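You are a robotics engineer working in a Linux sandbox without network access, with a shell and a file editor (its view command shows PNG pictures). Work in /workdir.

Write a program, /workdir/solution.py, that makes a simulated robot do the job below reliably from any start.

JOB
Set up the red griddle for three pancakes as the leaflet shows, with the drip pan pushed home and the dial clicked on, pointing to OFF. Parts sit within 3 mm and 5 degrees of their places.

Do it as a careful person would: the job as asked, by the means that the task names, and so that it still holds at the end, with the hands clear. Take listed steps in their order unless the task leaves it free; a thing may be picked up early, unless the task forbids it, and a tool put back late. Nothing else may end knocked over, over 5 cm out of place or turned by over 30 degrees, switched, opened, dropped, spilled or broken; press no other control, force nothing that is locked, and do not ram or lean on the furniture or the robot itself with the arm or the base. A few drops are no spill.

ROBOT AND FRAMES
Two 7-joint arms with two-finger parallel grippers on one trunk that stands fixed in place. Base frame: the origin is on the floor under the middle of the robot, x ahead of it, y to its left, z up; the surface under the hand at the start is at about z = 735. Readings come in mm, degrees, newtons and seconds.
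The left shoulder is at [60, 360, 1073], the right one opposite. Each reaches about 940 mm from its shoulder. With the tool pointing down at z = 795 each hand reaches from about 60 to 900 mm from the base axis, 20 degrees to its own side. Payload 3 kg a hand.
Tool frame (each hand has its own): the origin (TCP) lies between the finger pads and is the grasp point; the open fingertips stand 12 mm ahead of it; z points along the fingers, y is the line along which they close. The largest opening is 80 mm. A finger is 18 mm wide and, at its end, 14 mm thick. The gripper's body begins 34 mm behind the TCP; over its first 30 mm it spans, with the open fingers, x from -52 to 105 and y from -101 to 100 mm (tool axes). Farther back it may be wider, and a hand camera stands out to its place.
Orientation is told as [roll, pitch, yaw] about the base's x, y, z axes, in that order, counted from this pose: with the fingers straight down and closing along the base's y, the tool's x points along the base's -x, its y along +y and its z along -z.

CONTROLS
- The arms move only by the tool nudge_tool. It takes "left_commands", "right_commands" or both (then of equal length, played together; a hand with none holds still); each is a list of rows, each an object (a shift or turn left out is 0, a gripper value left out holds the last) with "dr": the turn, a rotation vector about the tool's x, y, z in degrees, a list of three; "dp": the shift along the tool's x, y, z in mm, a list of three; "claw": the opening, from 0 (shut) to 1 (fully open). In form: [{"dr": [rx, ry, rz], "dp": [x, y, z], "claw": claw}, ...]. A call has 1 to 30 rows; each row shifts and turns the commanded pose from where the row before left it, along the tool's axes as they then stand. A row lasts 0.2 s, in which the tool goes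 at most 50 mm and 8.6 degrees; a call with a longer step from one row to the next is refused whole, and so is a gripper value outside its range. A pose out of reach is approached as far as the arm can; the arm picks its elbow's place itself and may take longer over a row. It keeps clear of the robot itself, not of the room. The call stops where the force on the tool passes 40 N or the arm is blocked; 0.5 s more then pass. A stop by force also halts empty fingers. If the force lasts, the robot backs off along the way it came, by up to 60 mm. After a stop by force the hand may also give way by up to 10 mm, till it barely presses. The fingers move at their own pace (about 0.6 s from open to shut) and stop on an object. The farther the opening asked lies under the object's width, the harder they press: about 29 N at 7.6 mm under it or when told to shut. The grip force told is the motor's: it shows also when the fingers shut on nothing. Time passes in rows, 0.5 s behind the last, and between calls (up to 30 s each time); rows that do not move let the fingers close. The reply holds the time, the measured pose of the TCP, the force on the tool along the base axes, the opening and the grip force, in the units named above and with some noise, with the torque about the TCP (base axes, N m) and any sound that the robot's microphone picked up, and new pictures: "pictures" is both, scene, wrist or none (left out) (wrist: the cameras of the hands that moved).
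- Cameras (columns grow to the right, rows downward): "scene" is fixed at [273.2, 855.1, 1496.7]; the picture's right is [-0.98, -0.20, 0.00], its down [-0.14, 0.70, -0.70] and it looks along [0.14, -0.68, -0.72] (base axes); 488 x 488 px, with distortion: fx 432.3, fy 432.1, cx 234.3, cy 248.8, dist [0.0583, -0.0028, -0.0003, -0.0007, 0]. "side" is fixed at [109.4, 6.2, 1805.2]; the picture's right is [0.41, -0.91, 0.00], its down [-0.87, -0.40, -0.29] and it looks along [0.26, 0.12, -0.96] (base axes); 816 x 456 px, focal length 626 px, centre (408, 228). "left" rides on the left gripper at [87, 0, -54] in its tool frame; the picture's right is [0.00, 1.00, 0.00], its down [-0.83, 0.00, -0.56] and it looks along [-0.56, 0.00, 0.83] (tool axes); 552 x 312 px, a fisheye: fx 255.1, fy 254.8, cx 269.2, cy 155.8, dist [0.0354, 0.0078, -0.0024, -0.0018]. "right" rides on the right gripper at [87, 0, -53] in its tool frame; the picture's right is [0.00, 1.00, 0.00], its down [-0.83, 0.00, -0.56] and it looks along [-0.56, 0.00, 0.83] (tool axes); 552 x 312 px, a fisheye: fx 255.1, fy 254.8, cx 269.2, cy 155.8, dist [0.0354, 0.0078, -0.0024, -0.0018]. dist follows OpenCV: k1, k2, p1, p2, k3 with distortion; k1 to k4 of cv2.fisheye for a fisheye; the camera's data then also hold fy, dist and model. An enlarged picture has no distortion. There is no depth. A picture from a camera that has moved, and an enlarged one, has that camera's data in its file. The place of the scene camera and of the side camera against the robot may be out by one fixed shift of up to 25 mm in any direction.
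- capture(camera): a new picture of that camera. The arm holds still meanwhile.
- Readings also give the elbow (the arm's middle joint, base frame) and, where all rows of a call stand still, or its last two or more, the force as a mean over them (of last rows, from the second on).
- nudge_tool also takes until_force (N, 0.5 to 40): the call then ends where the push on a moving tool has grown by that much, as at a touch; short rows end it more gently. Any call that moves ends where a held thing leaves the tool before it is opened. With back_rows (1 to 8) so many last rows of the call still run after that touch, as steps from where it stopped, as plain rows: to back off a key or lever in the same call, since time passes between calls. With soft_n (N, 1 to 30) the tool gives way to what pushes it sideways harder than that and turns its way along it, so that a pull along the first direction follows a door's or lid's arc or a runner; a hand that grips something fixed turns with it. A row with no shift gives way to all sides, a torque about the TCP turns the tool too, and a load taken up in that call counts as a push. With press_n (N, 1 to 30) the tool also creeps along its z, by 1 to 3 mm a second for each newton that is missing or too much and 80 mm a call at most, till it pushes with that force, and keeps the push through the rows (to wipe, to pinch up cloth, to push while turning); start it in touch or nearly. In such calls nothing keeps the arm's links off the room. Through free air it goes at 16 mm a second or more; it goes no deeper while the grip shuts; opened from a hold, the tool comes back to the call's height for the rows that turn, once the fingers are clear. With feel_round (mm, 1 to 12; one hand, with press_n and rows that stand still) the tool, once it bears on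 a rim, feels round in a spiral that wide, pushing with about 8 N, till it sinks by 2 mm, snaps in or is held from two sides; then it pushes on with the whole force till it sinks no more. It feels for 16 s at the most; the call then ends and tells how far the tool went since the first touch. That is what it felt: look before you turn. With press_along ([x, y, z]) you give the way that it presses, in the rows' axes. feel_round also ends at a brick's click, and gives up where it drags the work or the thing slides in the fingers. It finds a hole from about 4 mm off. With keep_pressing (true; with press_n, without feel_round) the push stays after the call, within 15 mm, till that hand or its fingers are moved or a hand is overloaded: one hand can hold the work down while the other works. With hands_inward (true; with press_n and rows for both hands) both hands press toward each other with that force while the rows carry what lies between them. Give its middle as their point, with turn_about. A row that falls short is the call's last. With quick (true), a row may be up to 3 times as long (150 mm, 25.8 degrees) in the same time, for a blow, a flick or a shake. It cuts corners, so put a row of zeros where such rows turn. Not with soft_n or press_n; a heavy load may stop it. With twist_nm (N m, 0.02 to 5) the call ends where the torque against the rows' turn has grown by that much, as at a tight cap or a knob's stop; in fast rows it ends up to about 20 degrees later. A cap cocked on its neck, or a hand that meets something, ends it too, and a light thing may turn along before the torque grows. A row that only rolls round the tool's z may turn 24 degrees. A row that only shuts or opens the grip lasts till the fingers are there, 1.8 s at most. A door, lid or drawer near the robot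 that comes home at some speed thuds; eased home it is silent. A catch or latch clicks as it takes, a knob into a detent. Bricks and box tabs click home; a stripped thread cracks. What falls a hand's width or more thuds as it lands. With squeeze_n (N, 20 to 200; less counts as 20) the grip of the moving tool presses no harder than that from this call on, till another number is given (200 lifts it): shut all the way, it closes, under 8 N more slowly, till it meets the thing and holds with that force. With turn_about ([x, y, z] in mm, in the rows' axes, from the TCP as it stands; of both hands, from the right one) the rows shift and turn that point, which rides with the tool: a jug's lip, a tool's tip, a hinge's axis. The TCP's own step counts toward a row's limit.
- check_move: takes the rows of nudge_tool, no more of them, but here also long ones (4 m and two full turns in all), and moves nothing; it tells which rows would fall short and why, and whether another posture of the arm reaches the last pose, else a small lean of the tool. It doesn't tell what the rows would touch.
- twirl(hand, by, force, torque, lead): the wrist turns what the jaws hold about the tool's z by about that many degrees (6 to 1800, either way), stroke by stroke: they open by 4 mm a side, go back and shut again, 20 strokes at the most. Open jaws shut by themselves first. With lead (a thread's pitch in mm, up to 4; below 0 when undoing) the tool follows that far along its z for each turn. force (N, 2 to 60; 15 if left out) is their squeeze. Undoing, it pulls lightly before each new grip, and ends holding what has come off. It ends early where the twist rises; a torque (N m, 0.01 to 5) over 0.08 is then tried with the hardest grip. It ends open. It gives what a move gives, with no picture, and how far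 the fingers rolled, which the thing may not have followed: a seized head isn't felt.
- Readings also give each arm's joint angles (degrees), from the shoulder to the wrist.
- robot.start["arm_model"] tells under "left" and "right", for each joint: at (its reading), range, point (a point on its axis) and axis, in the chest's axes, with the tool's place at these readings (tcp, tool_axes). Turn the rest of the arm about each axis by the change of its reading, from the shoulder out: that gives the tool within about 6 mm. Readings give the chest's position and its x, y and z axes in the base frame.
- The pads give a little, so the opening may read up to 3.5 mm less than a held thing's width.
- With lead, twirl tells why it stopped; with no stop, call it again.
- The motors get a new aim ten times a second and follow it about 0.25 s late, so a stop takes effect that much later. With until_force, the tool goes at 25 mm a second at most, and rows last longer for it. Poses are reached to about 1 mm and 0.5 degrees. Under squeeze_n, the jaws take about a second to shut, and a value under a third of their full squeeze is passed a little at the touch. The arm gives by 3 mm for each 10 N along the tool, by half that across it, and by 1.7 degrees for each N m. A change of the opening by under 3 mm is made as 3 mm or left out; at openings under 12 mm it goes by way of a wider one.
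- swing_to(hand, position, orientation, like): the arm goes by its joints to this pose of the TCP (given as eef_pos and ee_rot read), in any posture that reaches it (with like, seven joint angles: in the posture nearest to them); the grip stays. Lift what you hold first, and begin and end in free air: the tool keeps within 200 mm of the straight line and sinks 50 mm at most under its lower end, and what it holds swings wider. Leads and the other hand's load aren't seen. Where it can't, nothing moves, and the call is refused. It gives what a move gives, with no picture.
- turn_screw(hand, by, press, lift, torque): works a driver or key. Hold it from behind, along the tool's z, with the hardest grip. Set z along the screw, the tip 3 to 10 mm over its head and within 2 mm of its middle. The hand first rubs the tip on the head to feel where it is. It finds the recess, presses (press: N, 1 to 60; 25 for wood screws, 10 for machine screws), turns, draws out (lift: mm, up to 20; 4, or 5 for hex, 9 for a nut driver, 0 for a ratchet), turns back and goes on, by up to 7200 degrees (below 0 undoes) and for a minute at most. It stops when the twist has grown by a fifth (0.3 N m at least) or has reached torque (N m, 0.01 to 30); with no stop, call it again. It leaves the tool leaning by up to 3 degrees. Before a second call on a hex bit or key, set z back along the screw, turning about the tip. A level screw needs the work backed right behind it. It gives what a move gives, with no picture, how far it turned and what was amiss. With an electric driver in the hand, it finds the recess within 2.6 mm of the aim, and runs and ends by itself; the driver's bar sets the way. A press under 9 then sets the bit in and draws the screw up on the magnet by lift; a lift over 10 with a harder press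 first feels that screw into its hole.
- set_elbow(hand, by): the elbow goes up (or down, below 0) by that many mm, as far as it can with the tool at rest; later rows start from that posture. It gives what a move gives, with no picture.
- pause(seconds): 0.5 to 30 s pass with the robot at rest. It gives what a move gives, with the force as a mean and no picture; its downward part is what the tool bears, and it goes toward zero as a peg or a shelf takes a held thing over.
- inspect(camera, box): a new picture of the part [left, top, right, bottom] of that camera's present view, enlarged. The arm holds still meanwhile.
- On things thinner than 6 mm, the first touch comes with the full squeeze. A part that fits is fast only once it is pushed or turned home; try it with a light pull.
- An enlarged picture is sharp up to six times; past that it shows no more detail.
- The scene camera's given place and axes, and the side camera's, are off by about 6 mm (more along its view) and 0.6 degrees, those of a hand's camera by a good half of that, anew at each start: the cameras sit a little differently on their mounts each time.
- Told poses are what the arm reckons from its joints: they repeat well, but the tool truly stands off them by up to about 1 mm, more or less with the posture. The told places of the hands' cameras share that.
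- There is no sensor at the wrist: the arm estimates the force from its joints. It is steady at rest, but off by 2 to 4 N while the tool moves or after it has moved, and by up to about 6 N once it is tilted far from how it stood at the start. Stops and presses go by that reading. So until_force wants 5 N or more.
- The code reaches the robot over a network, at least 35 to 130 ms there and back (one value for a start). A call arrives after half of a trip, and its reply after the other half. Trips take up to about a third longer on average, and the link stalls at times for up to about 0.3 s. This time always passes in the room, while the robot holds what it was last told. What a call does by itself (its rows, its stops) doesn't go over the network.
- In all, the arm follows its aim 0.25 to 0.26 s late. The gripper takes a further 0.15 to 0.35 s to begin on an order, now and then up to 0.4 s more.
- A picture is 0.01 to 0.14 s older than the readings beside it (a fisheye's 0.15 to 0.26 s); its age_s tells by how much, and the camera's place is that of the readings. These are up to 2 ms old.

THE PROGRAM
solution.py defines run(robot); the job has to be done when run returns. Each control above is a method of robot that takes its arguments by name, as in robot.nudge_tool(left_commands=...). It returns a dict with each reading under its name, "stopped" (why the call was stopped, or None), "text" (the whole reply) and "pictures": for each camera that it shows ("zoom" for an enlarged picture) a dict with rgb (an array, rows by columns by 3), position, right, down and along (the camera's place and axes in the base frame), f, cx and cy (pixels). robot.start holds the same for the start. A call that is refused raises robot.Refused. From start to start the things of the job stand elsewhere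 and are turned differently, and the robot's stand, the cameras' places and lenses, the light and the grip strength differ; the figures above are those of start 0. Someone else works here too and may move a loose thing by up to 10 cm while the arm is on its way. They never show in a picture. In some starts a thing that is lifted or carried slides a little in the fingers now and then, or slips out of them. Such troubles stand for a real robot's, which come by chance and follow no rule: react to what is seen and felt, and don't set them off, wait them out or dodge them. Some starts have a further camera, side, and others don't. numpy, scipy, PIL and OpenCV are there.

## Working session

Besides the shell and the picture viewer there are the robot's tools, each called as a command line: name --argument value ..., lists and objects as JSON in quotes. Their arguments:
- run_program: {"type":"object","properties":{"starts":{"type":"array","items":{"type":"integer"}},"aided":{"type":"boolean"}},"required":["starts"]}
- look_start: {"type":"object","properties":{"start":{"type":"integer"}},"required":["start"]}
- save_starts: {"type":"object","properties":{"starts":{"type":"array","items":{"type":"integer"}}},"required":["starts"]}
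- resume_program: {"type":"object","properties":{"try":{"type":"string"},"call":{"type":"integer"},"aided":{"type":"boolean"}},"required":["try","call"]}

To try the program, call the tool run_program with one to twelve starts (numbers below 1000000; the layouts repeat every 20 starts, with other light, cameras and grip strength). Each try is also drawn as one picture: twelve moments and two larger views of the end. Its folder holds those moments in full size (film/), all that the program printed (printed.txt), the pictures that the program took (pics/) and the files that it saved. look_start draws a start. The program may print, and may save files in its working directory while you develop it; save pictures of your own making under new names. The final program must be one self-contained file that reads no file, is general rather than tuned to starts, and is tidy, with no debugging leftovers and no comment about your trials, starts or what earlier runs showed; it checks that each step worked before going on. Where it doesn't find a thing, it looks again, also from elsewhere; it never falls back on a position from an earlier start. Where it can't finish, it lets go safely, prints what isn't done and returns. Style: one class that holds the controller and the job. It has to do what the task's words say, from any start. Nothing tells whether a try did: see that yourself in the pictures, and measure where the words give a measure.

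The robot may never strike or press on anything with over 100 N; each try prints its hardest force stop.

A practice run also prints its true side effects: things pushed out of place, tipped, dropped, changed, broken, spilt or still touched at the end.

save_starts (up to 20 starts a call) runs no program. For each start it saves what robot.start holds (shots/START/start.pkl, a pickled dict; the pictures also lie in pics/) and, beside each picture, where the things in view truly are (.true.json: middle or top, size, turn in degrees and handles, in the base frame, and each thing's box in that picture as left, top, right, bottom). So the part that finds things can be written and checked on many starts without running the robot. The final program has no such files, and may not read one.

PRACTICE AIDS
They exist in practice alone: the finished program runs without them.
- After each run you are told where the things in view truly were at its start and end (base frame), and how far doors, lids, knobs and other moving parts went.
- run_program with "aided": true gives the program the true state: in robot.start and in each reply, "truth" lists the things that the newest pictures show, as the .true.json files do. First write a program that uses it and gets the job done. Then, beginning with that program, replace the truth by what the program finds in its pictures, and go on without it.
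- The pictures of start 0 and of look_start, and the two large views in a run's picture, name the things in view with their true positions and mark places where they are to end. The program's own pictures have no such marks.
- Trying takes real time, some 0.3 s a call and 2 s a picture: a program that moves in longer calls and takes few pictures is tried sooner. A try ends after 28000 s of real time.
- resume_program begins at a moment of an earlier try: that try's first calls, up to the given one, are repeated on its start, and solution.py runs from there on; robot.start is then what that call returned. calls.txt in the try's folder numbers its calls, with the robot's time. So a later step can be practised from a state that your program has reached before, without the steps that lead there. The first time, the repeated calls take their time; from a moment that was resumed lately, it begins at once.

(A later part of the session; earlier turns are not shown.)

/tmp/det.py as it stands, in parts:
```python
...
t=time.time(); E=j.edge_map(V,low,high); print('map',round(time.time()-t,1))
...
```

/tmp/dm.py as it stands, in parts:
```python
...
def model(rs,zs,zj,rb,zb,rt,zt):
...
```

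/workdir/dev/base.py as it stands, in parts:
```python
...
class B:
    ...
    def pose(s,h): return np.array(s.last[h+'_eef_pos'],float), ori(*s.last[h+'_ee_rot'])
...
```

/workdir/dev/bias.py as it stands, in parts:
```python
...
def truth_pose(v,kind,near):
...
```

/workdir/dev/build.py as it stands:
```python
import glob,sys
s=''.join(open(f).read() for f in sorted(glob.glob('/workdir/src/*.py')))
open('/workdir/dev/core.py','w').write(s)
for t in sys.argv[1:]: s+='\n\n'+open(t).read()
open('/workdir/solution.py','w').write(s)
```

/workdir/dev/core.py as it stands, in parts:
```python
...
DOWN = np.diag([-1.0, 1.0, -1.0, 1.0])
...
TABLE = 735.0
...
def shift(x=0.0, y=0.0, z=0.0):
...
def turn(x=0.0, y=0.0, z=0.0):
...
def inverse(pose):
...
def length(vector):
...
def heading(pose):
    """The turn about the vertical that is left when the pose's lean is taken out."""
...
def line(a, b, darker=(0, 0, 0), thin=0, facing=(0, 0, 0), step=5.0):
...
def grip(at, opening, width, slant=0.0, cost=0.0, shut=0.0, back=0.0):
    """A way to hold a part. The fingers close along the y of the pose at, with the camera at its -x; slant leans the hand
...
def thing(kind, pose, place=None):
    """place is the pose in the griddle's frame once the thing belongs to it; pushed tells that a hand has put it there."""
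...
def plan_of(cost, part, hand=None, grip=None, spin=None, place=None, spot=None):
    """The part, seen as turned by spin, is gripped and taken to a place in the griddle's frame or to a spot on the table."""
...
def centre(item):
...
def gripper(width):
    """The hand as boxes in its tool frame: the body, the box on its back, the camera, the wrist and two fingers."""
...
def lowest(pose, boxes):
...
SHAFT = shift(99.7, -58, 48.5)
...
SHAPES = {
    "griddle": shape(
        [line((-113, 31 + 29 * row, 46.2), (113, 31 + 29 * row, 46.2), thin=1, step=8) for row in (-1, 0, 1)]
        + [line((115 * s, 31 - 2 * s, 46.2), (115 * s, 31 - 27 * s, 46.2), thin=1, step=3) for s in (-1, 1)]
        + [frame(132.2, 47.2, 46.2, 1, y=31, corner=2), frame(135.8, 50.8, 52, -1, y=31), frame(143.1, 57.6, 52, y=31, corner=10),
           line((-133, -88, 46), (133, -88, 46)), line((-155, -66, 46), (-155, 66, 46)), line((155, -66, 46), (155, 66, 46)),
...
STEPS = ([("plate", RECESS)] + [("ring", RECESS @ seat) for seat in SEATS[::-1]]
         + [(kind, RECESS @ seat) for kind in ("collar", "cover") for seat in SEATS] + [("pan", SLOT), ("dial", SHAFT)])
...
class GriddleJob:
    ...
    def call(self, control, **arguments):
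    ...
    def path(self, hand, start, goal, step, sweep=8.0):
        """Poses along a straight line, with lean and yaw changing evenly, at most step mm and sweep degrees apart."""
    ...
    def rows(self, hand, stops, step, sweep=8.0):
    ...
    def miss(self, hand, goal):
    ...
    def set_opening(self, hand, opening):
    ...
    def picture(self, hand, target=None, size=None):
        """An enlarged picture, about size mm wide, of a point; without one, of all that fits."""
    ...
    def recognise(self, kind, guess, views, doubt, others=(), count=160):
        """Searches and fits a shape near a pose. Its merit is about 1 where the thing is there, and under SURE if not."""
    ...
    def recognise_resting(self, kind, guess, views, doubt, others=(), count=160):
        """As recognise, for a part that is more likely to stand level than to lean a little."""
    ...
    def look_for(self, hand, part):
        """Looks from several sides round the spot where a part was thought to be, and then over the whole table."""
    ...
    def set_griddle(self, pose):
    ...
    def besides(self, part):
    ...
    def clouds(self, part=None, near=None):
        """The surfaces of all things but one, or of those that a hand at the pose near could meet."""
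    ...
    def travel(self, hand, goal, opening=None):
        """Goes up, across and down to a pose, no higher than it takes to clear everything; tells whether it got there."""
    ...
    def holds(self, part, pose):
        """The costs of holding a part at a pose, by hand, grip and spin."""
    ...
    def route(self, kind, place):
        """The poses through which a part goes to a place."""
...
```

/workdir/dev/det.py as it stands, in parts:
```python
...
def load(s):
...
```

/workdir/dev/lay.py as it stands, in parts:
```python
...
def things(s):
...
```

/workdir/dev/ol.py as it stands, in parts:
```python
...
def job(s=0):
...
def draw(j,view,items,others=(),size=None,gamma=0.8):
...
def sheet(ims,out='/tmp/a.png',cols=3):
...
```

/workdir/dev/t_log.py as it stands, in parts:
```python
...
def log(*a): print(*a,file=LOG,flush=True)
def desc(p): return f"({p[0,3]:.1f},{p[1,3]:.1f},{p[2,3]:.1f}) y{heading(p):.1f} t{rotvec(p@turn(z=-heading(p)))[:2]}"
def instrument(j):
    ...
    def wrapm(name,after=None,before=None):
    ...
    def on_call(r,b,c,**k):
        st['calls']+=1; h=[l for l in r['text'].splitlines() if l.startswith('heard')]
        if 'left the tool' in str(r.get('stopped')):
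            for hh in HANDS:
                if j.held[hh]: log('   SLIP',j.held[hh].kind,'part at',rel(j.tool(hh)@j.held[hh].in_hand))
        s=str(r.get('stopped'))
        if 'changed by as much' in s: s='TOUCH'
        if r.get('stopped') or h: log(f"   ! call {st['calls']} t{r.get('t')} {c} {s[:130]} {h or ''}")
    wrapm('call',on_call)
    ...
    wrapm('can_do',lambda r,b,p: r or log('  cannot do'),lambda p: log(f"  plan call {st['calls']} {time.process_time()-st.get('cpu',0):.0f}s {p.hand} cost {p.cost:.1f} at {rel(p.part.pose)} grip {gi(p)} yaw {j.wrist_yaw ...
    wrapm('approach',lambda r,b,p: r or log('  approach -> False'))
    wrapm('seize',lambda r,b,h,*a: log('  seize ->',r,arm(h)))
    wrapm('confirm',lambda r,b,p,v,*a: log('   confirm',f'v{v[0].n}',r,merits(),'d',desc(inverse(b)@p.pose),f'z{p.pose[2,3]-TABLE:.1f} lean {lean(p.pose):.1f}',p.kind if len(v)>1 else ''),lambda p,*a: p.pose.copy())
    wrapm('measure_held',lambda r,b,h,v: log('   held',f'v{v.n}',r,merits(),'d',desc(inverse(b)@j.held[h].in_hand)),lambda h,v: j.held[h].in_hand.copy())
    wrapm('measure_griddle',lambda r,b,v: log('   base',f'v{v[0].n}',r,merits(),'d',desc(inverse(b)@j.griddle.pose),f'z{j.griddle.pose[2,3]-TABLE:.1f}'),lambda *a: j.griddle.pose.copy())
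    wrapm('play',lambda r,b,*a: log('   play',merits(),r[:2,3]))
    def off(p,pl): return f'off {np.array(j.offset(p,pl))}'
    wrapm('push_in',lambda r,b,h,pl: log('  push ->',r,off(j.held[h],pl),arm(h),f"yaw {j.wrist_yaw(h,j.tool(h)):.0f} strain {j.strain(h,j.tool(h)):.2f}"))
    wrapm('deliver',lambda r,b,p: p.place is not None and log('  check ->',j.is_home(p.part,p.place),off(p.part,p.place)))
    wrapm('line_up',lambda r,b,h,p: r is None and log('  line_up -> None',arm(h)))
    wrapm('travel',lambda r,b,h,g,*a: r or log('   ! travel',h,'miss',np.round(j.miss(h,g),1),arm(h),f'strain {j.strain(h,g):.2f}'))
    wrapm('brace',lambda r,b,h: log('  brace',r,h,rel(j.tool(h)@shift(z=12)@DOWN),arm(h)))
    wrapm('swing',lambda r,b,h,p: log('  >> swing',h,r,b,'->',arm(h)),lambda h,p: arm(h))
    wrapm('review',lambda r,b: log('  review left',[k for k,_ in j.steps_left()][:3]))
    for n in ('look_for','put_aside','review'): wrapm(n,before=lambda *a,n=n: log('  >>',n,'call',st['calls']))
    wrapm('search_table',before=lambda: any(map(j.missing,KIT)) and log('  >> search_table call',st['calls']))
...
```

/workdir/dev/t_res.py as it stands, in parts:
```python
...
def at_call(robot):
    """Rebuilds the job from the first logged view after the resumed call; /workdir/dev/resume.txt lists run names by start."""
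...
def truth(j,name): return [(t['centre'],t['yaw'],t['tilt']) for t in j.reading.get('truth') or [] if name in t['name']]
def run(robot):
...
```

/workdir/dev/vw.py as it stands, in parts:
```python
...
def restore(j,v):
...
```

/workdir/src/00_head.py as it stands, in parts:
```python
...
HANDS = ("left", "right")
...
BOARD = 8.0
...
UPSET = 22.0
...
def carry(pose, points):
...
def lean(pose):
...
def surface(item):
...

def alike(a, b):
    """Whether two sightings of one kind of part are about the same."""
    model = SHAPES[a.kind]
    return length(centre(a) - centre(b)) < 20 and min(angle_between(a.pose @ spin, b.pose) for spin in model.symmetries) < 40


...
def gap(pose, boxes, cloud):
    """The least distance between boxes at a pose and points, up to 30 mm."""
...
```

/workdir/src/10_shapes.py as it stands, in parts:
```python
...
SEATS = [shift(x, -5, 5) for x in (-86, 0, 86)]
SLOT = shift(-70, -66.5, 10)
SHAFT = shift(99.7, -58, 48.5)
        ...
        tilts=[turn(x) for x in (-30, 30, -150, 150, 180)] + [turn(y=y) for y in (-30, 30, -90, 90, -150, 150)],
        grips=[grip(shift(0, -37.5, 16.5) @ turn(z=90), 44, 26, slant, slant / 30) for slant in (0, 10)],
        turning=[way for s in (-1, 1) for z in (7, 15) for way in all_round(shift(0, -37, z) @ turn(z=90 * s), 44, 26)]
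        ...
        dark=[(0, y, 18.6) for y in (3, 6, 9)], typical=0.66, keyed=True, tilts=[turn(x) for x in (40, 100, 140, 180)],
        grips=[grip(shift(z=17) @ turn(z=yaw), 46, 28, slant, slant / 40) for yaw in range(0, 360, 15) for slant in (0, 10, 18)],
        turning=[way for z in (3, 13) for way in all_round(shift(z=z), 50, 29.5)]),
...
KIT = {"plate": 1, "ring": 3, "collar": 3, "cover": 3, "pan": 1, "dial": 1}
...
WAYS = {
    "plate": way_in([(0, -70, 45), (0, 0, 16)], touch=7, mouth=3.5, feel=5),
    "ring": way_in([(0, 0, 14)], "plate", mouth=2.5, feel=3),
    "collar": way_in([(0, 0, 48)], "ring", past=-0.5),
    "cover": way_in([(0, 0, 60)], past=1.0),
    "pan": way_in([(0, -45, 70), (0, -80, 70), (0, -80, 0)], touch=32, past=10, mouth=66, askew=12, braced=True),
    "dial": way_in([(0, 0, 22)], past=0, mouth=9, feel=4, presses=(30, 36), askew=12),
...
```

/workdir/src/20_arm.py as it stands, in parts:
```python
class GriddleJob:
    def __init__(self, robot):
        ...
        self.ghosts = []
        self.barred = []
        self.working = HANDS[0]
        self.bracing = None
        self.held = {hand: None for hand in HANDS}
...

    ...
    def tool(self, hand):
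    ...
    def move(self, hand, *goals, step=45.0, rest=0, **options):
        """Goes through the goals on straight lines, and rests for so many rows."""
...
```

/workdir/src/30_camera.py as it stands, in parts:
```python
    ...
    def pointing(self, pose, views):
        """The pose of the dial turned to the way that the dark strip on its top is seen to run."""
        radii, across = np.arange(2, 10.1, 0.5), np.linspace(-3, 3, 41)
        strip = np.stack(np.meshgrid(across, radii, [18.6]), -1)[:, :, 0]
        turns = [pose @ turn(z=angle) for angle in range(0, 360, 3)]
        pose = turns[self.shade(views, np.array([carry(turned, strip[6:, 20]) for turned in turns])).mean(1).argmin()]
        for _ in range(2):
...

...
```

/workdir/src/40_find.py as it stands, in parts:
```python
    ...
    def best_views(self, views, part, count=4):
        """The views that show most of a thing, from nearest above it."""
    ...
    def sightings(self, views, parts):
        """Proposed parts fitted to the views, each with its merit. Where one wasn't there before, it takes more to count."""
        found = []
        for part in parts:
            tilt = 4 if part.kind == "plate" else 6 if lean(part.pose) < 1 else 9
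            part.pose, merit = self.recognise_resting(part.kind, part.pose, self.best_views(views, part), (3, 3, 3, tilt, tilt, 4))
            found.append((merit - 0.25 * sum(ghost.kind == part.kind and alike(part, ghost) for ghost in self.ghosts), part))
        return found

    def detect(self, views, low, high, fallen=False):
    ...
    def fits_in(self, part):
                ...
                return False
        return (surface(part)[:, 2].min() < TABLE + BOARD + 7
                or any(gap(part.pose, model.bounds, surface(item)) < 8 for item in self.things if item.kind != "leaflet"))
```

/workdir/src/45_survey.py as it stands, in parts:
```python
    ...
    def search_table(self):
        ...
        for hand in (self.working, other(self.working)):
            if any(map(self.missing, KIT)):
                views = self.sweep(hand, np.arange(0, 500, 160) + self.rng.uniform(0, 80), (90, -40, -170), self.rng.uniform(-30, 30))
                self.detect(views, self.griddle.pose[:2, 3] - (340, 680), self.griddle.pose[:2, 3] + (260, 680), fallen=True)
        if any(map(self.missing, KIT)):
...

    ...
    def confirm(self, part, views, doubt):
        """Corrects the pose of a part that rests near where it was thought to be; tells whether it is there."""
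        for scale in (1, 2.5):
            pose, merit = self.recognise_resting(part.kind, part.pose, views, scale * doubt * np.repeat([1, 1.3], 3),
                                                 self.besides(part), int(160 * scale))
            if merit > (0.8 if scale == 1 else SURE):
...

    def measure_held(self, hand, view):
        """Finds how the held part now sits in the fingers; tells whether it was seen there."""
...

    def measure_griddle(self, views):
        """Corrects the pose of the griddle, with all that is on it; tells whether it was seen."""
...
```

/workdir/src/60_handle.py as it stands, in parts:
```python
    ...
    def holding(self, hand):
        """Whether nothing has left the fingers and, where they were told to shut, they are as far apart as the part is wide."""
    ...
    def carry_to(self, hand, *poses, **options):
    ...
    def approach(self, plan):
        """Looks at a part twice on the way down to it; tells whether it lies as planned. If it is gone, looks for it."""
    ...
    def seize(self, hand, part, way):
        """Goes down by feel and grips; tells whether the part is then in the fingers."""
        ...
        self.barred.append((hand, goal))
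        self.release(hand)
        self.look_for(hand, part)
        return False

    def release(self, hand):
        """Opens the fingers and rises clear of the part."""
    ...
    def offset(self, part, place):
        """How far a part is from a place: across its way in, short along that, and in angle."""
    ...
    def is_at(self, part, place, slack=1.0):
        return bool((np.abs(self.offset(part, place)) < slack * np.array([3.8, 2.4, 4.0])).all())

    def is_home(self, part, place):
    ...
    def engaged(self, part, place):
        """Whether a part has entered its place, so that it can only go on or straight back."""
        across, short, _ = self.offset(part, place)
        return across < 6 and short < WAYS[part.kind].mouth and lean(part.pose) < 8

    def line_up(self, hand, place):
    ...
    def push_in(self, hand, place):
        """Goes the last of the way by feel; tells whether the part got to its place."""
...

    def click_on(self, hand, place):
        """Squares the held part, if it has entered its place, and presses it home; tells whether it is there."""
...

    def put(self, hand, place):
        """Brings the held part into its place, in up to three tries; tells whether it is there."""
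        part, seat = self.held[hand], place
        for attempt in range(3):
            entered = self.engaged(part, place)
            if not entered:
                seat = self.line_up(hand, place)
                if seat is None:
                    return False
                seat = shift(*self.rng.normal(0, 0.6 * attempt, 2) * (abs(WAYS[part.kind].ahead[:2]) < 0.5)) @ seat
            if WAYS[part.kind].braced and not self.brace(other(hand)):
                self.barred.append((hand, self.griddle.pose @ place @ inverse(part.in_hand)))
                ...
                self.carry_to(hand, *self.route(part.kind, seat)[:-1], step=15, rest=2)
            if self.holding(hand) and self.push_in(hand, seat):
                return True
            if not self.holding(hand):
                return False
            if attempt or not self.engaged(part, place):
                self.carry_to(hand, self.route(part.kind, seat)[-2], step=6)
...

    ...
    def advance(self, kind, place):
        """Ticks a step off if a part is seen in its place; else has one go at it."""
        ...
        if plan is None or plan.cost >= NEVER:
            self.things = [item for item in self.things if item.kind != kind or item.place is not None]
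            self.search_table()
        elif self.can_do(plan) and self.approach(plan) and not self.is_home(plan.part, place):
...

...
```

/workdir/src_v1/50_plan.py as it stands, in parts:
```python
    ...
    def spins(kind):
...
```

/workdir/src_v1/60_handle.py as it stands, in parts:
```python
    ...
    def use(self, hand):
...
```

```bash
cd /workdir; python3 - <<'E'
import re
p='src/30_camera.py'; s=open(p).read()
s=s.replace("np.arange(2, 10.1, 0.5), np.linspace(-3, 3, 41)","np.arange(0, 8.1, 0.5), np.linspace(-3, 3, 41)").replace("strip[6:, 20]","strip[8:, 20]")
open(p,'w').write(s)
E
python3 dev/build.py dev/t_log.py; ls shots/0 shots/0/pics; cat > /tmp/pl2.py <<'E'
import sys,json; sys.path.insert(0,'/workdir/dev')
from ol import *
for s in range(20):
    j=job(s); T=json.load(open(glob.glob(f'/workdir/shots/{s}/pics/*scene.true.json')[0])); T=T if isinstance(T,list) else T['things']
    g=[t for t in T if 'red gr' in t['name']][0]; c=g.get('centre') or g.get('middle')
    j.griddle=thing('griddle',shift(c[0],c[1],TABLE)@turn(z=g.get('yaw',g.get('turn'))),np.eye(4))
    j.things=[j.griddle]+[thing(k,j.griddle.pose@p,p) for k,p in STEPS[:-2]]
    out=f"{s} {c[:2]} {heading(j.griddle.pose):.0f} "
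    for kind,place in STEPS[-2:]:
        part=thing(kind,j.griddle.pose@place); j.things.append(part)
        put=np.max([j.holds(part,p) for p in j.route(kind,place)],0)[:,:,0]
        if kind=='pan': out+=f" pan L{put[0].round(1)} R{put[1].round(1)}"
        else:
            put=put.reshape(2,24,3); out+=f" dial L{put[0].min(0).round(1)} R{put[1].min(0).round(1)} yaws ok {(put[:,:,:2].min((0,2))<6).sum()} {(put.min((0,2))<6).sum()}"
    print(out)
E
python3 /tmp/pl2.py
```

```text
shots/0:
pics
start.pkl

shots/0/pics:
000_left.json
000_left.png
000_left.true.json
000_right.json
000_right.png
000_right.true.json
000_scene.json
000_scene.png
000_scene.true.json
000_side.json
000_side.png
000_side.true.json
0 [506.0, 177.0] -89  pan L[  16.5 1576.5] R[2.  2.1] dial L[1005.7    1.7    1.9] R[1005.8    1.8    2. ] yaws ok 4 5
1 [551.0, 225.0] -90  pan L[13.5 17.3] R[3.7 2.8] dial L[1005.7    1.7    1.9] R[1005.8    1.8    2. ] yaws ok 4 5
2 [594.0, 228.0] -91  pan L[2.2 4.9] R[6.7 4.8] dial L[1005.7    1.7    1.9] R[1005.8    1.8    2. ] yaws ok 4 5
3 [518.0, 165.0] -95  pan L[14.8 18.9] R[2.  2.1] dial L[1005.7    1.8    1.9] R[1005.8    1.8    2. ] yaws ok 4 5
4 [562.0, 135.0] -90  pan L[2.5 4.9] R[2.  2.1] dial L[1005.7    1.7    1.9] R[1005.8    1.8    2. ] yaws ok 4 5
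5 [556.0, 232.0] -91  pan L[13.1 16.8] R[4.7 3.5] dial L[1005.7    1.7    1.9] R[1005.8    1.8    2. ] yaws ok 4 5
6 [491.0, 170.0] -88  pan L[  17.8 1657.6] R[2.  2.2] dial L[1005.8    1.8    1.9] R[1005.8    1.8    2. ] yaws ok 4 5
7 [504.0, 282.0] -95  pan L[  18.8 1776.8] R[16.5  7. ] dial L[1005.7    2.4    3.1] R[1005.9    1.9    2.1] yaws ok 4 5
8 [508.0, 224.0] -90  pan L[  18.1 1721.2] R[2.4 2.2] dial L[1005.7    1.7    2. ] R[1005.8    1.8    2. ] yaws ok 4 5
9 [529.0, 163.0] -90  pan L[13.7 17.3] R[2.  2.1] dial L[1005.7    1.7    1.9] R[1005.8    1.8    2. ] yaws ok 4 5
10 [587.0, 123.0] -95  pan L[1.8 3. ] R[2.  2.1] dial L[1005.7    1.8    1.9] R[1005.8    1.8    2. ] yaws ok 4 5
11 [500.0, 175.0] -90  pan L[  17.1 1623.7] R[2.  2.1] dial L[1005.7    1.7    1.9] R[1005.8    1.8    2. ] yaws ok 4 5
12 [513.0, 169.0] -89  pan L[15.4 19.4] R[2.  2.1] dial L[1005.7    1.7    1.9] R[1005.8    1.8    2. ] yaws ok 4 5
13 [611.0, 81.0] -83  pan L[1.8 1.9] R[2.  2.1] dial L[1005.8    1.8    2. ] R[1005.7    1.7    1.9] yaws ok 4 5
14 [507.0, 173.0] -87  pan L[  16.2 1537.5] R[2.  2.2] dial L[1005.7    1.7    1.9] R[1005.8    1.8    2. ] yaws ok 4 5
15 [568.0, 234.0] -85  pan L[ 4.4 15.7] R[4.2 3. ] dial L[1005.7    1.7    1.9] R[1005.8    1.8    2. ] yaws ok 4 5
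16 [551.0, 175.0] -90  pan L[ 4.3 15.5] R[2.  2.1] dial L[1005.7    1.7    1.9] R[1005.8    1.8    2. ] yaws ok 4 5
17 [515.0, 119.0] -85  pan L[ 4.7 15.3] R[2.  2.1] dial L[1005.8    1.8    2. ] R[1005.8    1.8    2. ] yaws ok 4 5
18 [581.0, 126.0] -91  pan L[1.8 3.3] R[2.  2.1] dial L[1005.7    1.7    1.9] R[1005.8    1.8    2. ] yaws ok 4 5
19 [513.0, 222.0] -91  pan L[  17.4 1670. ] R[2.5 2.2] dial L[1005.7    1.7    2. ] R[1005.8    1.8    2. ] yaws ok 4 5
```

```bash
cd /workdir; cat > /tmp/py.py <<'E'
import sys; sys.path.insert(0,'/workdir/dev')
from bias import *
D=pickle.load(open('/tmp/pan_views.pkl','rb')); J={}; ims=[]
for r,i,what,v in D:
    s=int(r.split('start')[1]); j=J.setdefault(s,job(s)); restore(j,v); v.cache={}
    parts=[t for t in j.things if t.kind=='pan']
    if what!='confirm' or not parts or not v.truth: continue
    part=parts[0]; P,T=truth_pose(v,'pan',centre(part)); G,_=truth_pose(v,'griddle',centre(j.griddle))
    if P is None or G is None: continue
    rel=inverse(G)@P
    if abs(rel[0,3]+70)>5 or rel[1,3]<-130 or abs(rel[2,3]-9)>3: continue
    if length((G-j.griddle.pose)[:2,3])>2: j.set_griddle(G); tag='G'
    else: tag=''
    o=[]
    for z in (8.5,9.2):
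        guess=j.griddle.pose@shift(-70,rel[1,3]+2,z)
        p,m=j.recognise('pan',guess,[v],(1.5,3,0.2,0.1,0.1,0.5)[:0]+(3,3,0.2,0.1,0.1,0.7),j.besides(part))
        q=inverse(j.griddle.pose)@p; o.append(f'{q[:3,3]} {heading(q):.1f} m {m:.2f}')
    print(r,i,tag,'truth',rel[:3,3].round(1),T['tilt'],*o)
    ims.append(draw(j,v,[('pan',p)],j.besides(part),400)); v.cache={}
sheet(ims[-12:],cols=4)
E
python3 /tmp/py.py
```

```text
011_start0 99  truth [-70.  -67.    9.7] 1 [-70.05 -65.     8.49] -0.0 m 0.55 [-70.04 -65.24   9.16] 0.0 m 0.60
012_start2 94  truth [-69.9 -66.2   9.7] 1 [-69.83 -65.52   8.48] -0.1 m 0.64 [-69.98 -65.29   9.22] 0.0 m 0.87
012_start4 86  truth [-68.8 -67.2   9.7] 0 [-71.26 -63.45   8.49] -0.5 m 0.63 [-70.96 -63.98   9.16] -0.3 m 0.60
012_start4 87  truth [-68.8 -67.2   9.7] 0 [-70.86 -63.83   8.45] -0.3 m 0.94 [-70.66 -64.13   9.17] -0.4 m 0.93
012_start4 88  truth [-68.8 -67.2   9.7] 0 [-71.   -64.16   8.48] -0.0 m 0.61 [-70.78 -64.81   9.14] -0.2 m 0.59
012_start4 94 G truth [-70.2 -68.8   7.7] 1 [-71.04 -68.64   8.42] -0.8 m 0.55 [-71.35 -67.77   9.14] -0.1 m 0.79
012_start8 86  truth [-71.  -66.    8.7] 1 [-70.83 -65.08   8.48] 0.0 m 0.77 [-70.99 -65.63   9.12] 0.2 m 0.79
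012_start9 91  truth [-69.  -66.    9.7] 1 [-70.14 -64.41   8.49] 0.1 m 0.80 [-70.08 -64.78   9.19] 0.1 m 0.74
014_start3 93  truth [-69.3 -68.3   9.7] 2 [-70.05 -66.29   8.51] 0.3 m 0.71 [-70.23 -66.71   9.15] 0.3 m 0.69
014_start5 98 G truth [-71.7 -65.8   9.7] 1 [-70.84 -66.28   8.48] 0.1 m 0.85 [-70.87 -66.7    9.15] 0.3 m 0.81
014_start5 167 G truth [-71.7 -65.8   9.7] 1 [-70.   -63.84   8.5 ] 0.0 m 0.00 [-70.   -63.84   9.2 ] 0.0 m 0.00
014_start5 248 G truth [-71.7 -65.8   9.7] 1 [-70.   -63.84   8.5 ] 0.0 m 0.00 [-70.   -63.84   9.2 ] 0.0 m 0.00
014_start5 275 G truth [-71.7 -65.8   9.7] 1 [-68.48 -66.49   8.5 ] -0.5 m 0.88 [-69.53 -66.21   9.23] -0.4 m 0.90
014_start5 312 G truth [-71.7 -65.8   9.7] 1 [-70.   -63.84   8.5 ] 0.0 m 0.00 [-70.   -63.84   9.2 ] 0.0 m 0.00
014_start5 313 G truth [-71.7 -65.8   9.7] 1 [-70.   -63.84   8.5 ] 0.0 m 0.00 [-70.   -63.84   9.2 ] 0.0 m 0.00
014_start5 314 G truth [-71.7 -65.8   9.7] 1 [-70.   -63.84   8.5 ] 0.0 m 0.00 [-70.   -63.84   9.2 ] 0.0 m 0.00
014_start9 98 G truth [-70.  -67.    8.7] 2 [-71.45 -67.78   8.45] 0.1 m 0.77 [-71.59 -68.27   9.18] 0.2 m 0.84
014_start9 99 G truth [-70.  -67.    8.7] 2 [-70.96 -66.75   8.43] 0.7 m 0.84 [-71.03 -67.17   9.16] 0.9 m 0.80
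014_start9 100 G truth [-70.  -67.    8.7] 2 [-70.94 -67.42   8.43] 0.1 m 0.68 [-71.51 -68.3    9.13] 0.0 m 0.67
014_start9 102 G truth [-70.  -66.    9.7] 1 [-71.1  -65.85   8.45] 0.2 m 0.83 [-71.17 -66.4    9.13] 0.3 m 0.92
014_start9 103 G truth [-70.  -66.    9.7] 1 [-71.11 -66.73   8.43] -0.0 m 0.87 [-71.01 -67.15   9.12] -0.0 m 0.91
014_start9 104 G truth [-70.  -66.    9.7] 1 [-71.35 -66.04   8.51] 0.2 m 0.78 [-70.97 -67.62   9.12] 0.1 m 0.73
014_start9 129 G truth [-70.  -66.    9.7] 1 [-70.18 -66.03   8.51] -0.2 m 0.80 [-70.83 -65.83   9.17] -0.1 m 0.65
015_start3 14  truth [-70.4 -67.4   9.7] 2 [-70.7  -65.53   8.45] 0.1 m 0.66 [-70.96 -65.97   9.16] 0.1 m 0.67
015_start3 15  truth [-70.4 -67.4   9.7] 2 [-70.66 -65.43   8.44] -0.1 m 0.68 [-70.9  -65.86   9.17] -0.0 m 0.66
```

View /tmp/a.png

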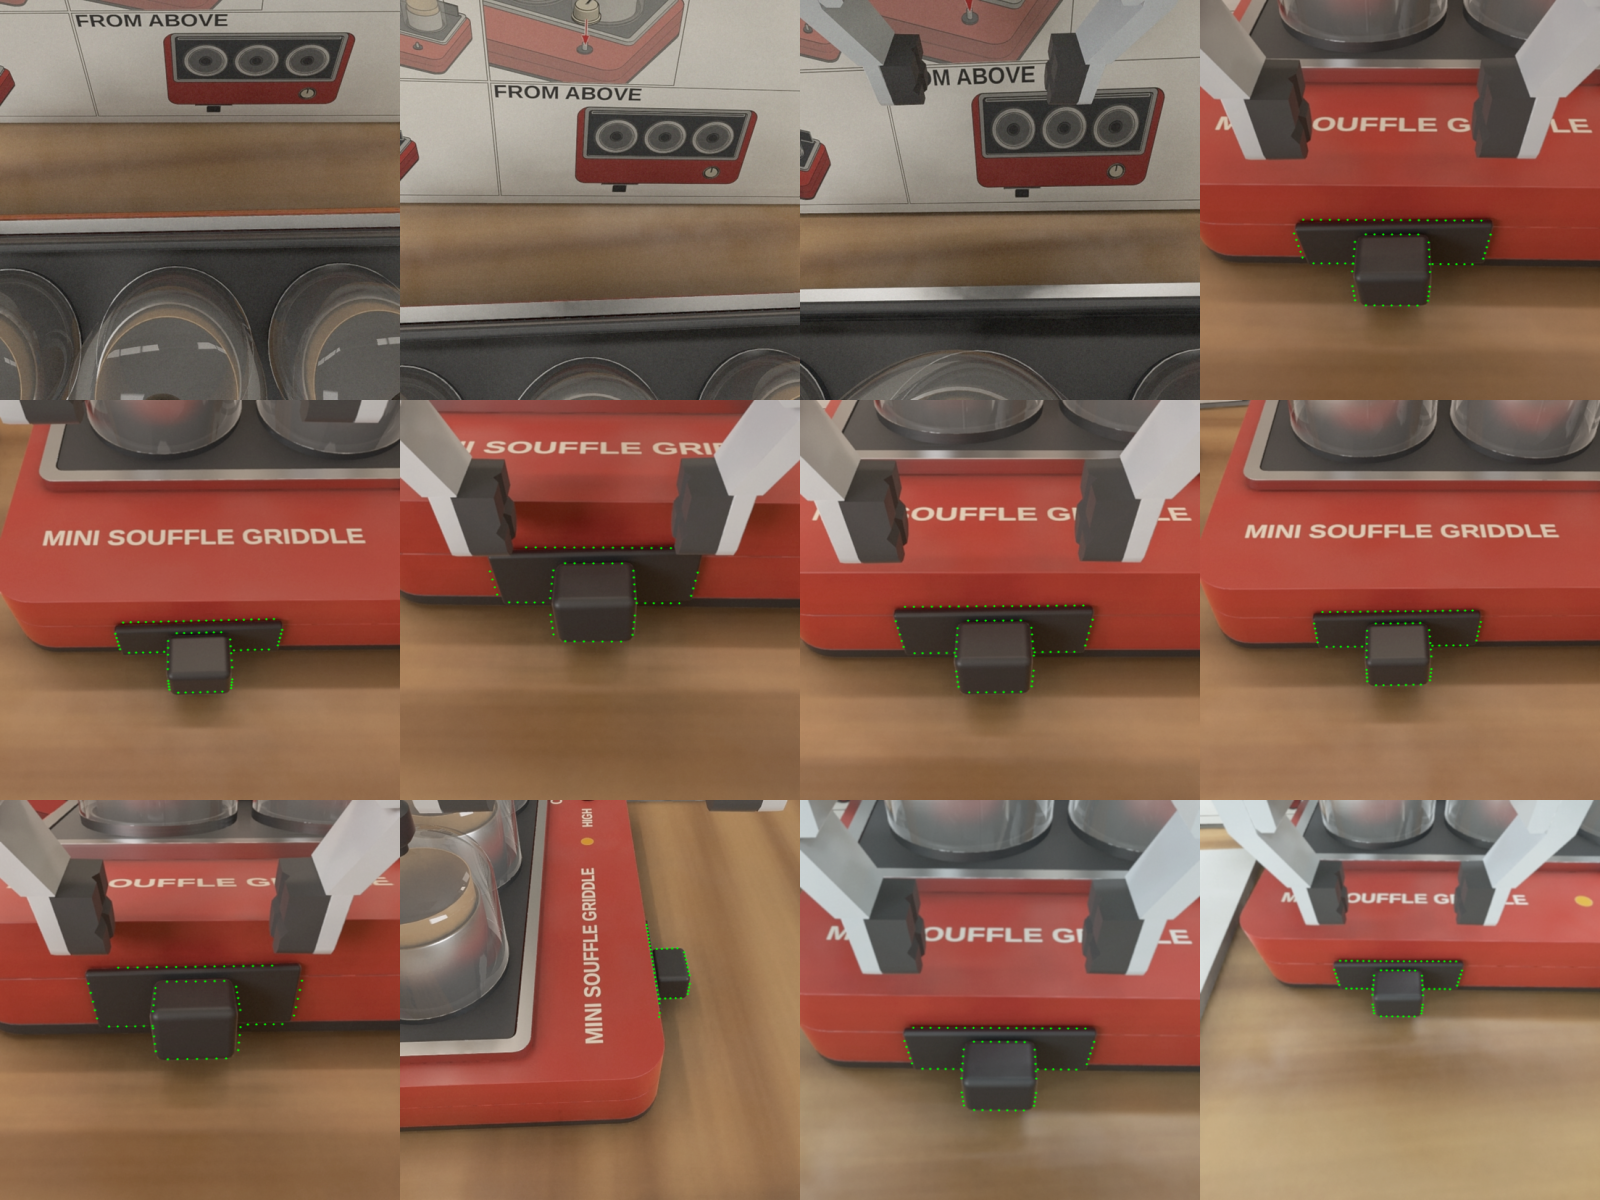

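```bash
cd /workdir; python3 - <<'E'
def sub(p,*pairs):
    s=open(p).read()
    for a,b in zip(pairs[::2],pairs[1::2]):
        assert s.count(a)==1,(p,a,s.count(a)); s=s.replace(a,b)
    open(p,'w').write(s)
sub('src/10_shapes.py',
"SLOT = shift(-70, -66.5, 10)","SLOT = shift(-70, -66.3, 8.8)",
"44, 26, slant, slant / 30) for slant in (0, 10)]","44, 26, slant, (slant / 15) ** 2) for slant in (0, 10, 18)]",
"46, 28, slant, slant / 40) for yaw in range(0, 360, 15) for slant in (0, 10, 18)]","46, 28, slant) for yaw in range(0, 360, 15) for slant in (0, 10)]",
"touch=32, past=10, mouth=66, askew=12","touch=30, past=4, mouth=65.5, askew=12")
sub('src/40_find.py',
'''        """Proposed parts fitted to the views, each with its merit. Where one wasn't there before, it takes more to count."""
        found = []
        for part in parts:
            tilt = 4 if part.kind == "plate" else 6 if lean(part.pose) < 1 else 9
            part.pose, merit = self.recognise_resting(part.kind, part.pose, self.best_views(views, part), (3, 3, 3, tilt, tilt, 4))
            found.append((merit - 0.25 * sum(ghost.kind == part.kind and alike(part, ghost) for ghost in self.ghosts), part))
        return found
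''','''        """Proposed parts fitted to the views, each with its merit. It takes more to count in an odd pose, on top of
        something, or where one was sought in vain before."""
        found = []
        for part in parts:
            if best := self.best_views(views, part):
                tilt = 4 if part.kind == "plate" else 6 if lean(part.pose) < 1 else 9
                part.pose, merit = self.recognise_resting(part.kind, part.pose, best, (3, 3, 3, tilt, tilt, 4), [self.griddle])
                odd = int(lean(part.pose) > UPSET) + int(not on_table(part))
                ghosts = sum(ghost.kind == part.kind and alike(part, ghost) for ghost in self.ghosts)
                found.append((merit - 0.1 * odd - 0.25 * ghosts, part))
        return found
''',
'''        return (surface(part)[:, 2].min() < TABLE + BOARD + 7
                or any(gap(part.pose, model.bounds, surface(item)) < 8 for item in self.things if item.kind != "leaflet"))
''','''        x, y, _ = abs(carry(inverse(self.griddle.pose), middle[0]))
        return on_table(part) or (x < 155 and y < 88 and gap(part.pose, model.bounds, np.vstack(self.clouds())) < 8)
''')
sub('src/00_head.py',
'''def alike(a, b):''','''def on_table(item):
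    return surface(item)[:, 2].min() < TABLE + BOARD + 7


def alike(a, b):''')
sub('src/45_survey.py',
'''        if any(map(self.missing, KIT)):
            self.ghosts = []
''','''        self.vain_searches = self.vain_searches + 1 if any(map(self.missing, KIT)) else 0
        if self.vain_searches > 3:
            raise RuntimeError("no " + " and no ".join(filter(self.missing, KIT)) + " was found")
        if self.vain_searches:
            self.ghosts = []
''',
'''        """Corrects the pose of a part that rests near where it was thought to be; tells whether it is there."""
''','''        """Corrects the pose of a part that rests near where it was thought to be; tells whether it is there."""
        if part.kind == "pan" and self.engaged(part, SLOT):
            return self.confirm_in_slot(part, views)
''',
'''    def measure_held(self''','''    def confirm_in_slot(self, pan, views):
        """As confirm, for the pan in its slot, where little of it shows and it sags a little at the handle."""
        guess = self.griddle.pose @ shift(0, -max(self.offset(pan, SLOT)[1], 0), 0.4) @ SLOT @ turn(x=1.2)
        pose, merit = self.recognise("pan", guess, views, (2.5, 2.5, 0.2, 0.3, 0.3, 0.6), self.besides(pan))
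        if merit > 0.45:
            pan.pose = pose
        return merit > 0.45

    def measure_held(self''')
sub('src/20_arm.py',"        self.barred = []\n","        self.barred = []\n        self.vain_searches = 0\n")
sub('src/60_handle.py',
'''        return bool((np.abs(self.offset(part, place)) < slack * np.array([3.8, 2.4, 4.0])).all())
''','''        across, short, angle = np.divide(self.offset(part, place), slack)
        return across < 3.8 and -5 < short < 2.4 and angle < 4.4
''',
'''        return across < 6 and short < WAYS[part.kind].mouth and lean(part.pose) < 8
''','''        return across < 6 and -15 < short < WAYS[part.kind].mouth and lean(part.pose) < 8
''',
'''    def click_on(self''','''    def slide_in(self, hand, place):
        """Pushes the held pan along its slot, aiming anew as the arm gives under the drag, and then takes the load off.
        Tells whether it got to the end."""
        part, way, ahead = self.held[hand], WAYS["pan"], self.griddle.pose[:3, 1]
        for _ in range(4):
            aim = shift(*ahead * (self.offset(part, place)[1] + way.past)) @ self.tool(hand)
            self.move(hand, aim, step=2.5, rest=2, until_force=way.touch, soft_n=8)
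            part.pushed = self.holding(hand) and self.engaged(part, place)
            if not part.pushed or self.offset(part, place)[1] < 0.5:
                break
        arrived = part.pushed and self.offset(part, place)[1] < 1.5
        self.move(hand, shift(*ahead * min(ahead @ self.reading[hand + "_contact_force"], 0) / 3) @ self.tool(hand), rest=2)
        return arrived

    def click_on(self''',
'''        part, seat = self.held[hand], place
        for attempt in range(3):
''','''        part, seat = self.held[hand], place
        way = WAYS[part.kind]
        if way.presses and part.pushed:
            self.carry_to(hand, shift(z=20) @ part.pose, step=3)
        for attempt in range(3):
''',
"seat = shift(*self.rng.normal(0, 0.6 * attempt, 2) * (abs(WAYS[part.kind].ahead[:2]) < 0.5)) @ seat","seat = shift(*self.rng.normal(0, 0.6 * attempt, 3) * (abs(way.ahead) < 0.5)) @ seat",
"if WAYS[part.kind].braced and not self.brace","if way.braced and not self.brace",
'''            if self.holding(hand) and self.push_in(hand, seat):
                return True
            if not self.holding(hand):
                return False
''','''            if self.holding(hand) and (self.slide_in if way.braced else self.push_in)(hand, seat):
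                return True
            if not self.holding(hand) or (way.braced and part.pushed):
                return False
''',
'''        """Brings the held part into its place, in up to three tries; tells whether it is there."""''',
'''        """Brings the held part into its place, in up to three tries; tells whether it is there.
        One that has snapped on askew is drawn straight off first."""''',
'''        self.release(hand)
        if not (stands and''','''        self.release(hand)
        if part.pushed and WAYS[part.kind].braced:
            self.measure_griddle([self.picture(hand)])
        if not (stands and''',
'''            self.things = [item for item in self.things if item.kind != kind or item.place is not None]
''','''            self.things = [item for item in self.things if item.kind != kind or item.place is not None or item.pushed]
''')
sub('dev/t_log.py',"    wrapm('push_in',lambda r,b,h,pl:","    for n in ('push_in','slide_in'): wrapm(n,lambda r,b,h,pl:",
"        if r.get('stopped') or h: log(","        if 'soft_n' in k: log('     soft',np.array(r['right_contact_force']),np.array(r['left_contact_force']),[np.array(j.offset(SimpleNamespace(kind='pan',pose=j.tool(hh)@j.held[hh].in_hand),SLOT)) for hh in HANDS if j.held[hh]])\n        if r.get('stopped') or h: log(")
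E
cat > dev/t_x.py <<'E'
def experiment(robot):
    j=at_call(robot); j.survey=lambda:None
    j.run(); log(truth(j,'red gr'),truth(j,'drip'),truth(j,'dial'))
E
echo "014_start7 86" > dev/resume.txt; python3 dev/build.py dev/t_log.py dev/t_res.py dev/t_x.py
```

```text
(no output)
```

resume_program --try "014_start7" --call 217 --aided true

```text
start 7: the program ran to its end; ended at 505 s after 64 calls; force stops 0; side effects: none; picture: runs/016_start7/film.png
truly, at the start (base frame, mm): red griddle middle [504.0, 282.0, 765.0], turned -95.0 degrees; griddle plate middle [489.0, 676.0, 758.0], turned 0.0 degrees; pancake ring middle [332.0, 475.0, 763.0], turned 113.0 degrees; paper collar middle [337.0, -29.0, 769.0], turned -90.0 degrees; steam cover middle [333.0, -129.0, 788.0], turned -90.0 degrees; pancake ring middle [448.0, 557.0, 763.0], turned -93.0 degrees; paper collar middle [445.0, -32.0, 769.0], turned -90.0 degrees; steam cover middle [445.0, -129.0, 788.0], turned -90.0 degrees; pancake ring middle [591.0, 550.0, 763.0], turned 5.0 degrees; paper collar middle [553.0, -29.0, 769.0], turned -90.0 degrees; steam cover middle [568.0, -189.0, 786.0], turned 26.0 degrees; drip pan middle [388.0, 53.0, 754.0], turned -90.0 degrees; heat dial middle [321.0, 151.0, 744.0], turned 70.0 degrees; beater whisk middle [685.0, -261.0, 819.0], turned -90.0 degrees; whisk rack middle [685.0, -295.0, 800.0], turned -90.0 degrees; beater whisk middle [685.0, -329.0, 819.0], turned -90.0 degrees
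truly, at the end (base frame, mm): red griddle middle [504.0, 282.0, 765.0], turned -95.0 degrees; griddle plate middle [534.0, 279.0, 796.0], turned -95.0 degrees; pancake ring middle [536.0, 365.0, 806.0], turned 137.0 degrees; paper collar middle [521.0, 193.0, 812.0], turned -49.0 degrees; steam cover middle [528.0, 280.0, 831.0], turned -93.0 degrees; pancake ring middle [529.0, 279.0, 806.0], turned -72.0 degrees; paper collar middle [529.0, 279.0, 812.0], turned -50.0 degrees; steam cover middle [537.0, 365.0, 831.0], turned -95.0 degrees; pancake ring middle [521.0, 194.0, 806.0], turned -1.0 degrees; paper collar middle [536.0, 365.0, 812.0], turned -95.0 degrees; steam cover middle [522.0, 194.0, 831.0], turned 69.0 degrees; drip pan middle [444.0, 358.0, 755.0], turned -95.0 degrees; heat dial middle [437.0, 188.0, 792.0], turned -95.0 degrees; thumb nut middle [553.0, -672.0, 743.0], turned -90.0 degrees; thumb nut middle [553.0, -734.0, 743.0], turned -90.0 degrees; red drive gear middle [537.0, -825.0, 767.0], turned -90.0 degrees
The griddle is set up.
```

```bash
cd /workdir; cut -c1-200 runs/016_start7/log.txt
```

```text
== pan -70 call 0 t380.2
  plan call 0 0s right cost 7.6 at (237.1,-95.7,6.7) y5.3 t[-0.  0.] grip 1 yaw 0 lean 10 spot False
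   confirm v0 True [1.24 1.24 1.24] d (0.8,0.8,0.2) y-0.2 t[ 0.5 -0.1] z6.8 lean 0.5 
   confirm v1 True [1.04 1.10 1.05] d (0.3,-0.3,0.8) y0.0 t[-0.4  0.1] z7.7 lean 0.1 
  seize -> True w25.6 F[0.8 2.  0.2] J[41, 30, 10, 133, -50, 16, 97]
   held v2 True [0.87] d (-0.5,-0.8,0.8) y1.1 t[-0.   0.3]
   base v3 True [1.09] d (-0.3,0.4,0.3) y0.2 t[0. 0.] z0.2
   ! call 13 t401.8 nudge_tool TOUCH 
  brace True left (-153.5,41.4,47.5) y135.1 t[ -0.1 -45. ] w0.0 F[-3.1  3.5 26. ] J[-16, 33, -5, 118, 49, 63, -17]
     soft [-19.5  -4.2   0.5] [-1.9  3.6 29.4] [array([ 2.2, 16. ,  0.4])]
     soft [-17.7  -6.6   2.3] [-1.7  3.6 29.2] [array([2. , 6. , 0.4])]
     soft [-22.8  -2.9   1.1] [-1.6  3.3 28.8] [array([ 1.9, -0.3,  0.7])]
  push -> True off [ 1.4 -0.5  0.6] w25.6 F[-4.5  6.7 -4.2] J[59, 77, 16, 42, -29, 61, 82] yaw -5 strain 1.02
   base v4 True [1.09] d (-0.1,0.3,0.3) y-0.1 t[0. 0.] z0.4
   confirm v5 True [0.84] d (0.4,1.1,0.7) y-0.8 t[1.4 0.1] z9.6 lean 1.2 
  check -> True off [ 0.9 -1.2  1.2]
== dial 100 call 25 t428.0
  plan call 25 11s right cost 6.2 at (145.8,-171.6,1.1) y165.1 t[0. 0.] grip 41 yaw 10 lean 10 spot (350.0,-20.0,0.0) y135.0 t[0. 0.]
   confirm v6 True [1.39 1.40 1.40] d (-0.0,-0.4,-0.6) y0.2 t[0. 0.] z0.9 lean 0.0 
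   confirm v7 True [1.36 1.37 1.37] d (-0.4,-0.2,-0.4) y0.0 t[-0. -0.] z0.5 lean 0.0 
  seize -> True w28.4 F[-1.   1.6 -1.6] J[48, 37, 12, 121, -44, 21, 88]
  >> put_aside call 32
   held v8 True [1.02] d (-0.8,-0.2,0.6) y-2.5 t[-1.6 -0.8]
   ! call 36 t455.9 nudge_tool TOUCH 
   confirm v9 True [1.09 1.07 1.09] d (-0.3,-0.2,-0.3) y2.4 t[0.4 0.5] z9.0 lean 0.3 
  plan call 39 1s right cost 2.4 at (350.2,-20.0,8.6) y137.0 t[-0.3 -0.1] grip 13 yaw 132 lean 10 spot False
   confirm v10 True [1.19 1.21 1.21] d (1.0,-0.7,-0.5) y-0.1 t[-0.2 -0.3] z8.5 lean 0.0 
   confirm v11 True [1.18 1.18 1.17] d (0.5,-0.3,-0.1) y0.1 t[-0.4 -0.4] z8.4 lean 0.6 
  seize -> True w28.4 F[-0.3  0.5 -1.8] J[17, 29, 17, 136, 4, 17, -104]
   held v12 True [0.96] d (1.0,-0.3,1.3) y-0.1 t[1.4 0. ]
   base v13 True [0.94] d (0.1,-0.9,0.1) y-0.3 t[0. 0.] z0.5
   held v14 True [1.15] d (-0.2,-0.8,0.2) y0.2 t[0.7 0.6]
   ! call 54 t487.1 nudge_tool TOUCH ['heard: snap']
  push -> True off [0.7 0.6 0.1] w28.4 F[1.6 2.  0.1] J[72, 42, -17, 102, 7, 35, 60] yaw -5 strain 0.00
   confirm v15 True [1.31 1.31 1.31] d (-0.5,0.3,-0.0) y0.1 t[-0.2  0.5] z49.6 lean 0.6 
  check -> True off [0.2 0.6 0.6]
  >> review call 57
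   base v16 True [1.07] d (-0.1,0.5,-0.4) y0.2 t[0. 0.] z0.1
   confirm v16 True [1.14 1.16 1.17] d (-0.0,0.4,-0.2) y-0.0 t[-0.  0.] z51.1 lean 0.0 cover
   confirm v16 True [1.11 1.14 1.14] d (0.8,-0.5,-0.3) y0.0 t[ 0. -0.] z51.0 lean 0.0 cover
   confirm v16 True [1.13 1.12 1.14] d (0.0,-1.2,-0.3) y-0.0 t[-0. -0.] z51.0 lean 0.0 cover
   confirm v16 True [0.90] d (-0.4,0.7,0.4) y-0.2 t[1.2 0. ] z9.3 lean 1.2 pan
   confirm v16 True [1.15 1.15 1.15] d (0.3,0.2,-0.3) y-0.2 t[-0. -0.] z48.3 lean 0.0 dial
  review left []
[([504.0, 282.0, 765.0], -95.0, 0)] [([444.0, 358.0, 755.0], -95.0, 0)] [([437.0, 188.0, 792.0], -95.0, 0)]
```

```bash
cd /workdir; sed -i 's/        for _ in range(4):\n            aim/XX/' src/60_handle.py; python3 - <<'E'
p='src/60_handle.py'; s=open(p).read()
s=s.replace("        for _ in range(4):\n            aim =","        for _ in range(5):\n            aim =");open(p,'w').write(s)
E
cat > dev/t_tumble.py <<'E'
def tumble(j,part,spot,angle,hand='right',height=4,gi=0,yaw=0):
    """Drops a part tilted about the closing line."""
    m=SHAPES[part.kind]; part.place=None; part.pushed=False
    pick=j.holds(part,part.pose)[HANDS.index(hand)]
    if gi is None: gi=int(pick.min(1).argmin())
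    plan=plan_of(0,part,hand,m.grips[gi],m.spins[pick[gi].argmin()]); j.use(hand)
    for _ in range(3):
        if j.approach(plan): break
        plan.spin=np.eye(4)
    if not j.seize(hand,part,plan.grip): return
    tool=j.griddle.pose@shift(*spot)@turn(z=90+yaw)@turn(y=angle)@DOWN
    low=min(carry(tool@part.in_hand,m.cloud)[:,2].min(),lowest(tool,gripper(plan.grip.opening)).min())
    tool=shift(z=TABLE+BOARD*(abs(spot[0])>190)+height-low)@tool
    j.travel(hand,shift(z=150)@shift(*tool[:3,3])@turn(z=heading(tool@DOWN))@DOWN); j.move(hand,shift(z=150)@tool,tool,step=20,rest=2)
    log('tumble',part.kind,'at',desc(inverse(j.griddle.pose)@part.pose),j.miss(hand,tool))
    j.held[hand]=None; j.set_opening(hand,80); j.call('pause',seconds=1)
    j.move(hand,j.tool(hand)@shift(z=-50),shift(z=120)@j.tool(hand)@shift(z=-50),step=20)
    j.look_for(hand,part)
    log('   truth',[(t['name'],np.round(carry(inverse(j.griddle.pose),t['centre'])),t['tilt']) for t in j.reading['truth'] if t['tilt']>5])
def pick(j,kind,x=None): return [t for t in j.things if t.kind==kind and (x is None or (t.place is not None and abs(t.place[0,3]-x)<1))][0]
E
cat > dev/t_x.py <<'E'
def experiment(robot):
    j=at_call(robot); j.survey=lambda:None
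    d=pick(j,'dial'); wrong=SHAFT@turn(z=9)
    for _ in range(4):
        if d.place is None: j.advance('dial',wrong)
        d=pick(j,'dial')
    log('WRONG',truth(j,'dial')); d.place=None
    n=j.nudge
    def nudge(h,rows,**k):
        if j.held[h] and j.held[h].pushed and not k and len(rows)>5 and abs(rows[0]['dp'][2])>1:
            for r in rows:
                n(h,[r]); j.picture(h); log('  pull',np.array(j.reading[h+'_contact_force']),np.array(j.offset(j.held[h],SHAFT)),truth(j,'red gr'),truth(j,'dial'))
        else: n(h,rows,**k)
    j.nudge=nudge; j.advance('dial',SHAFT); j.nudge=n
    log('AFTER',truth(j,'dial'),truth(j,'red gr'))
    tumble(j,pick(j,'cover',86),(300,-30),-70,yaw=-90)
    tumble(j,pick(j,'collar',86),(380,-120),-70,yaw=-90)
    tumble(j,pick(j,'ring',86),(30,-190),-70,yaw=-60)
    log('TUMBLED')
    j.run()
E
python3 dev/build.py dev/t_log.py dev/t_res.py dev/t_tumble.py dev/t_x.py
```

```text
(no output)
```

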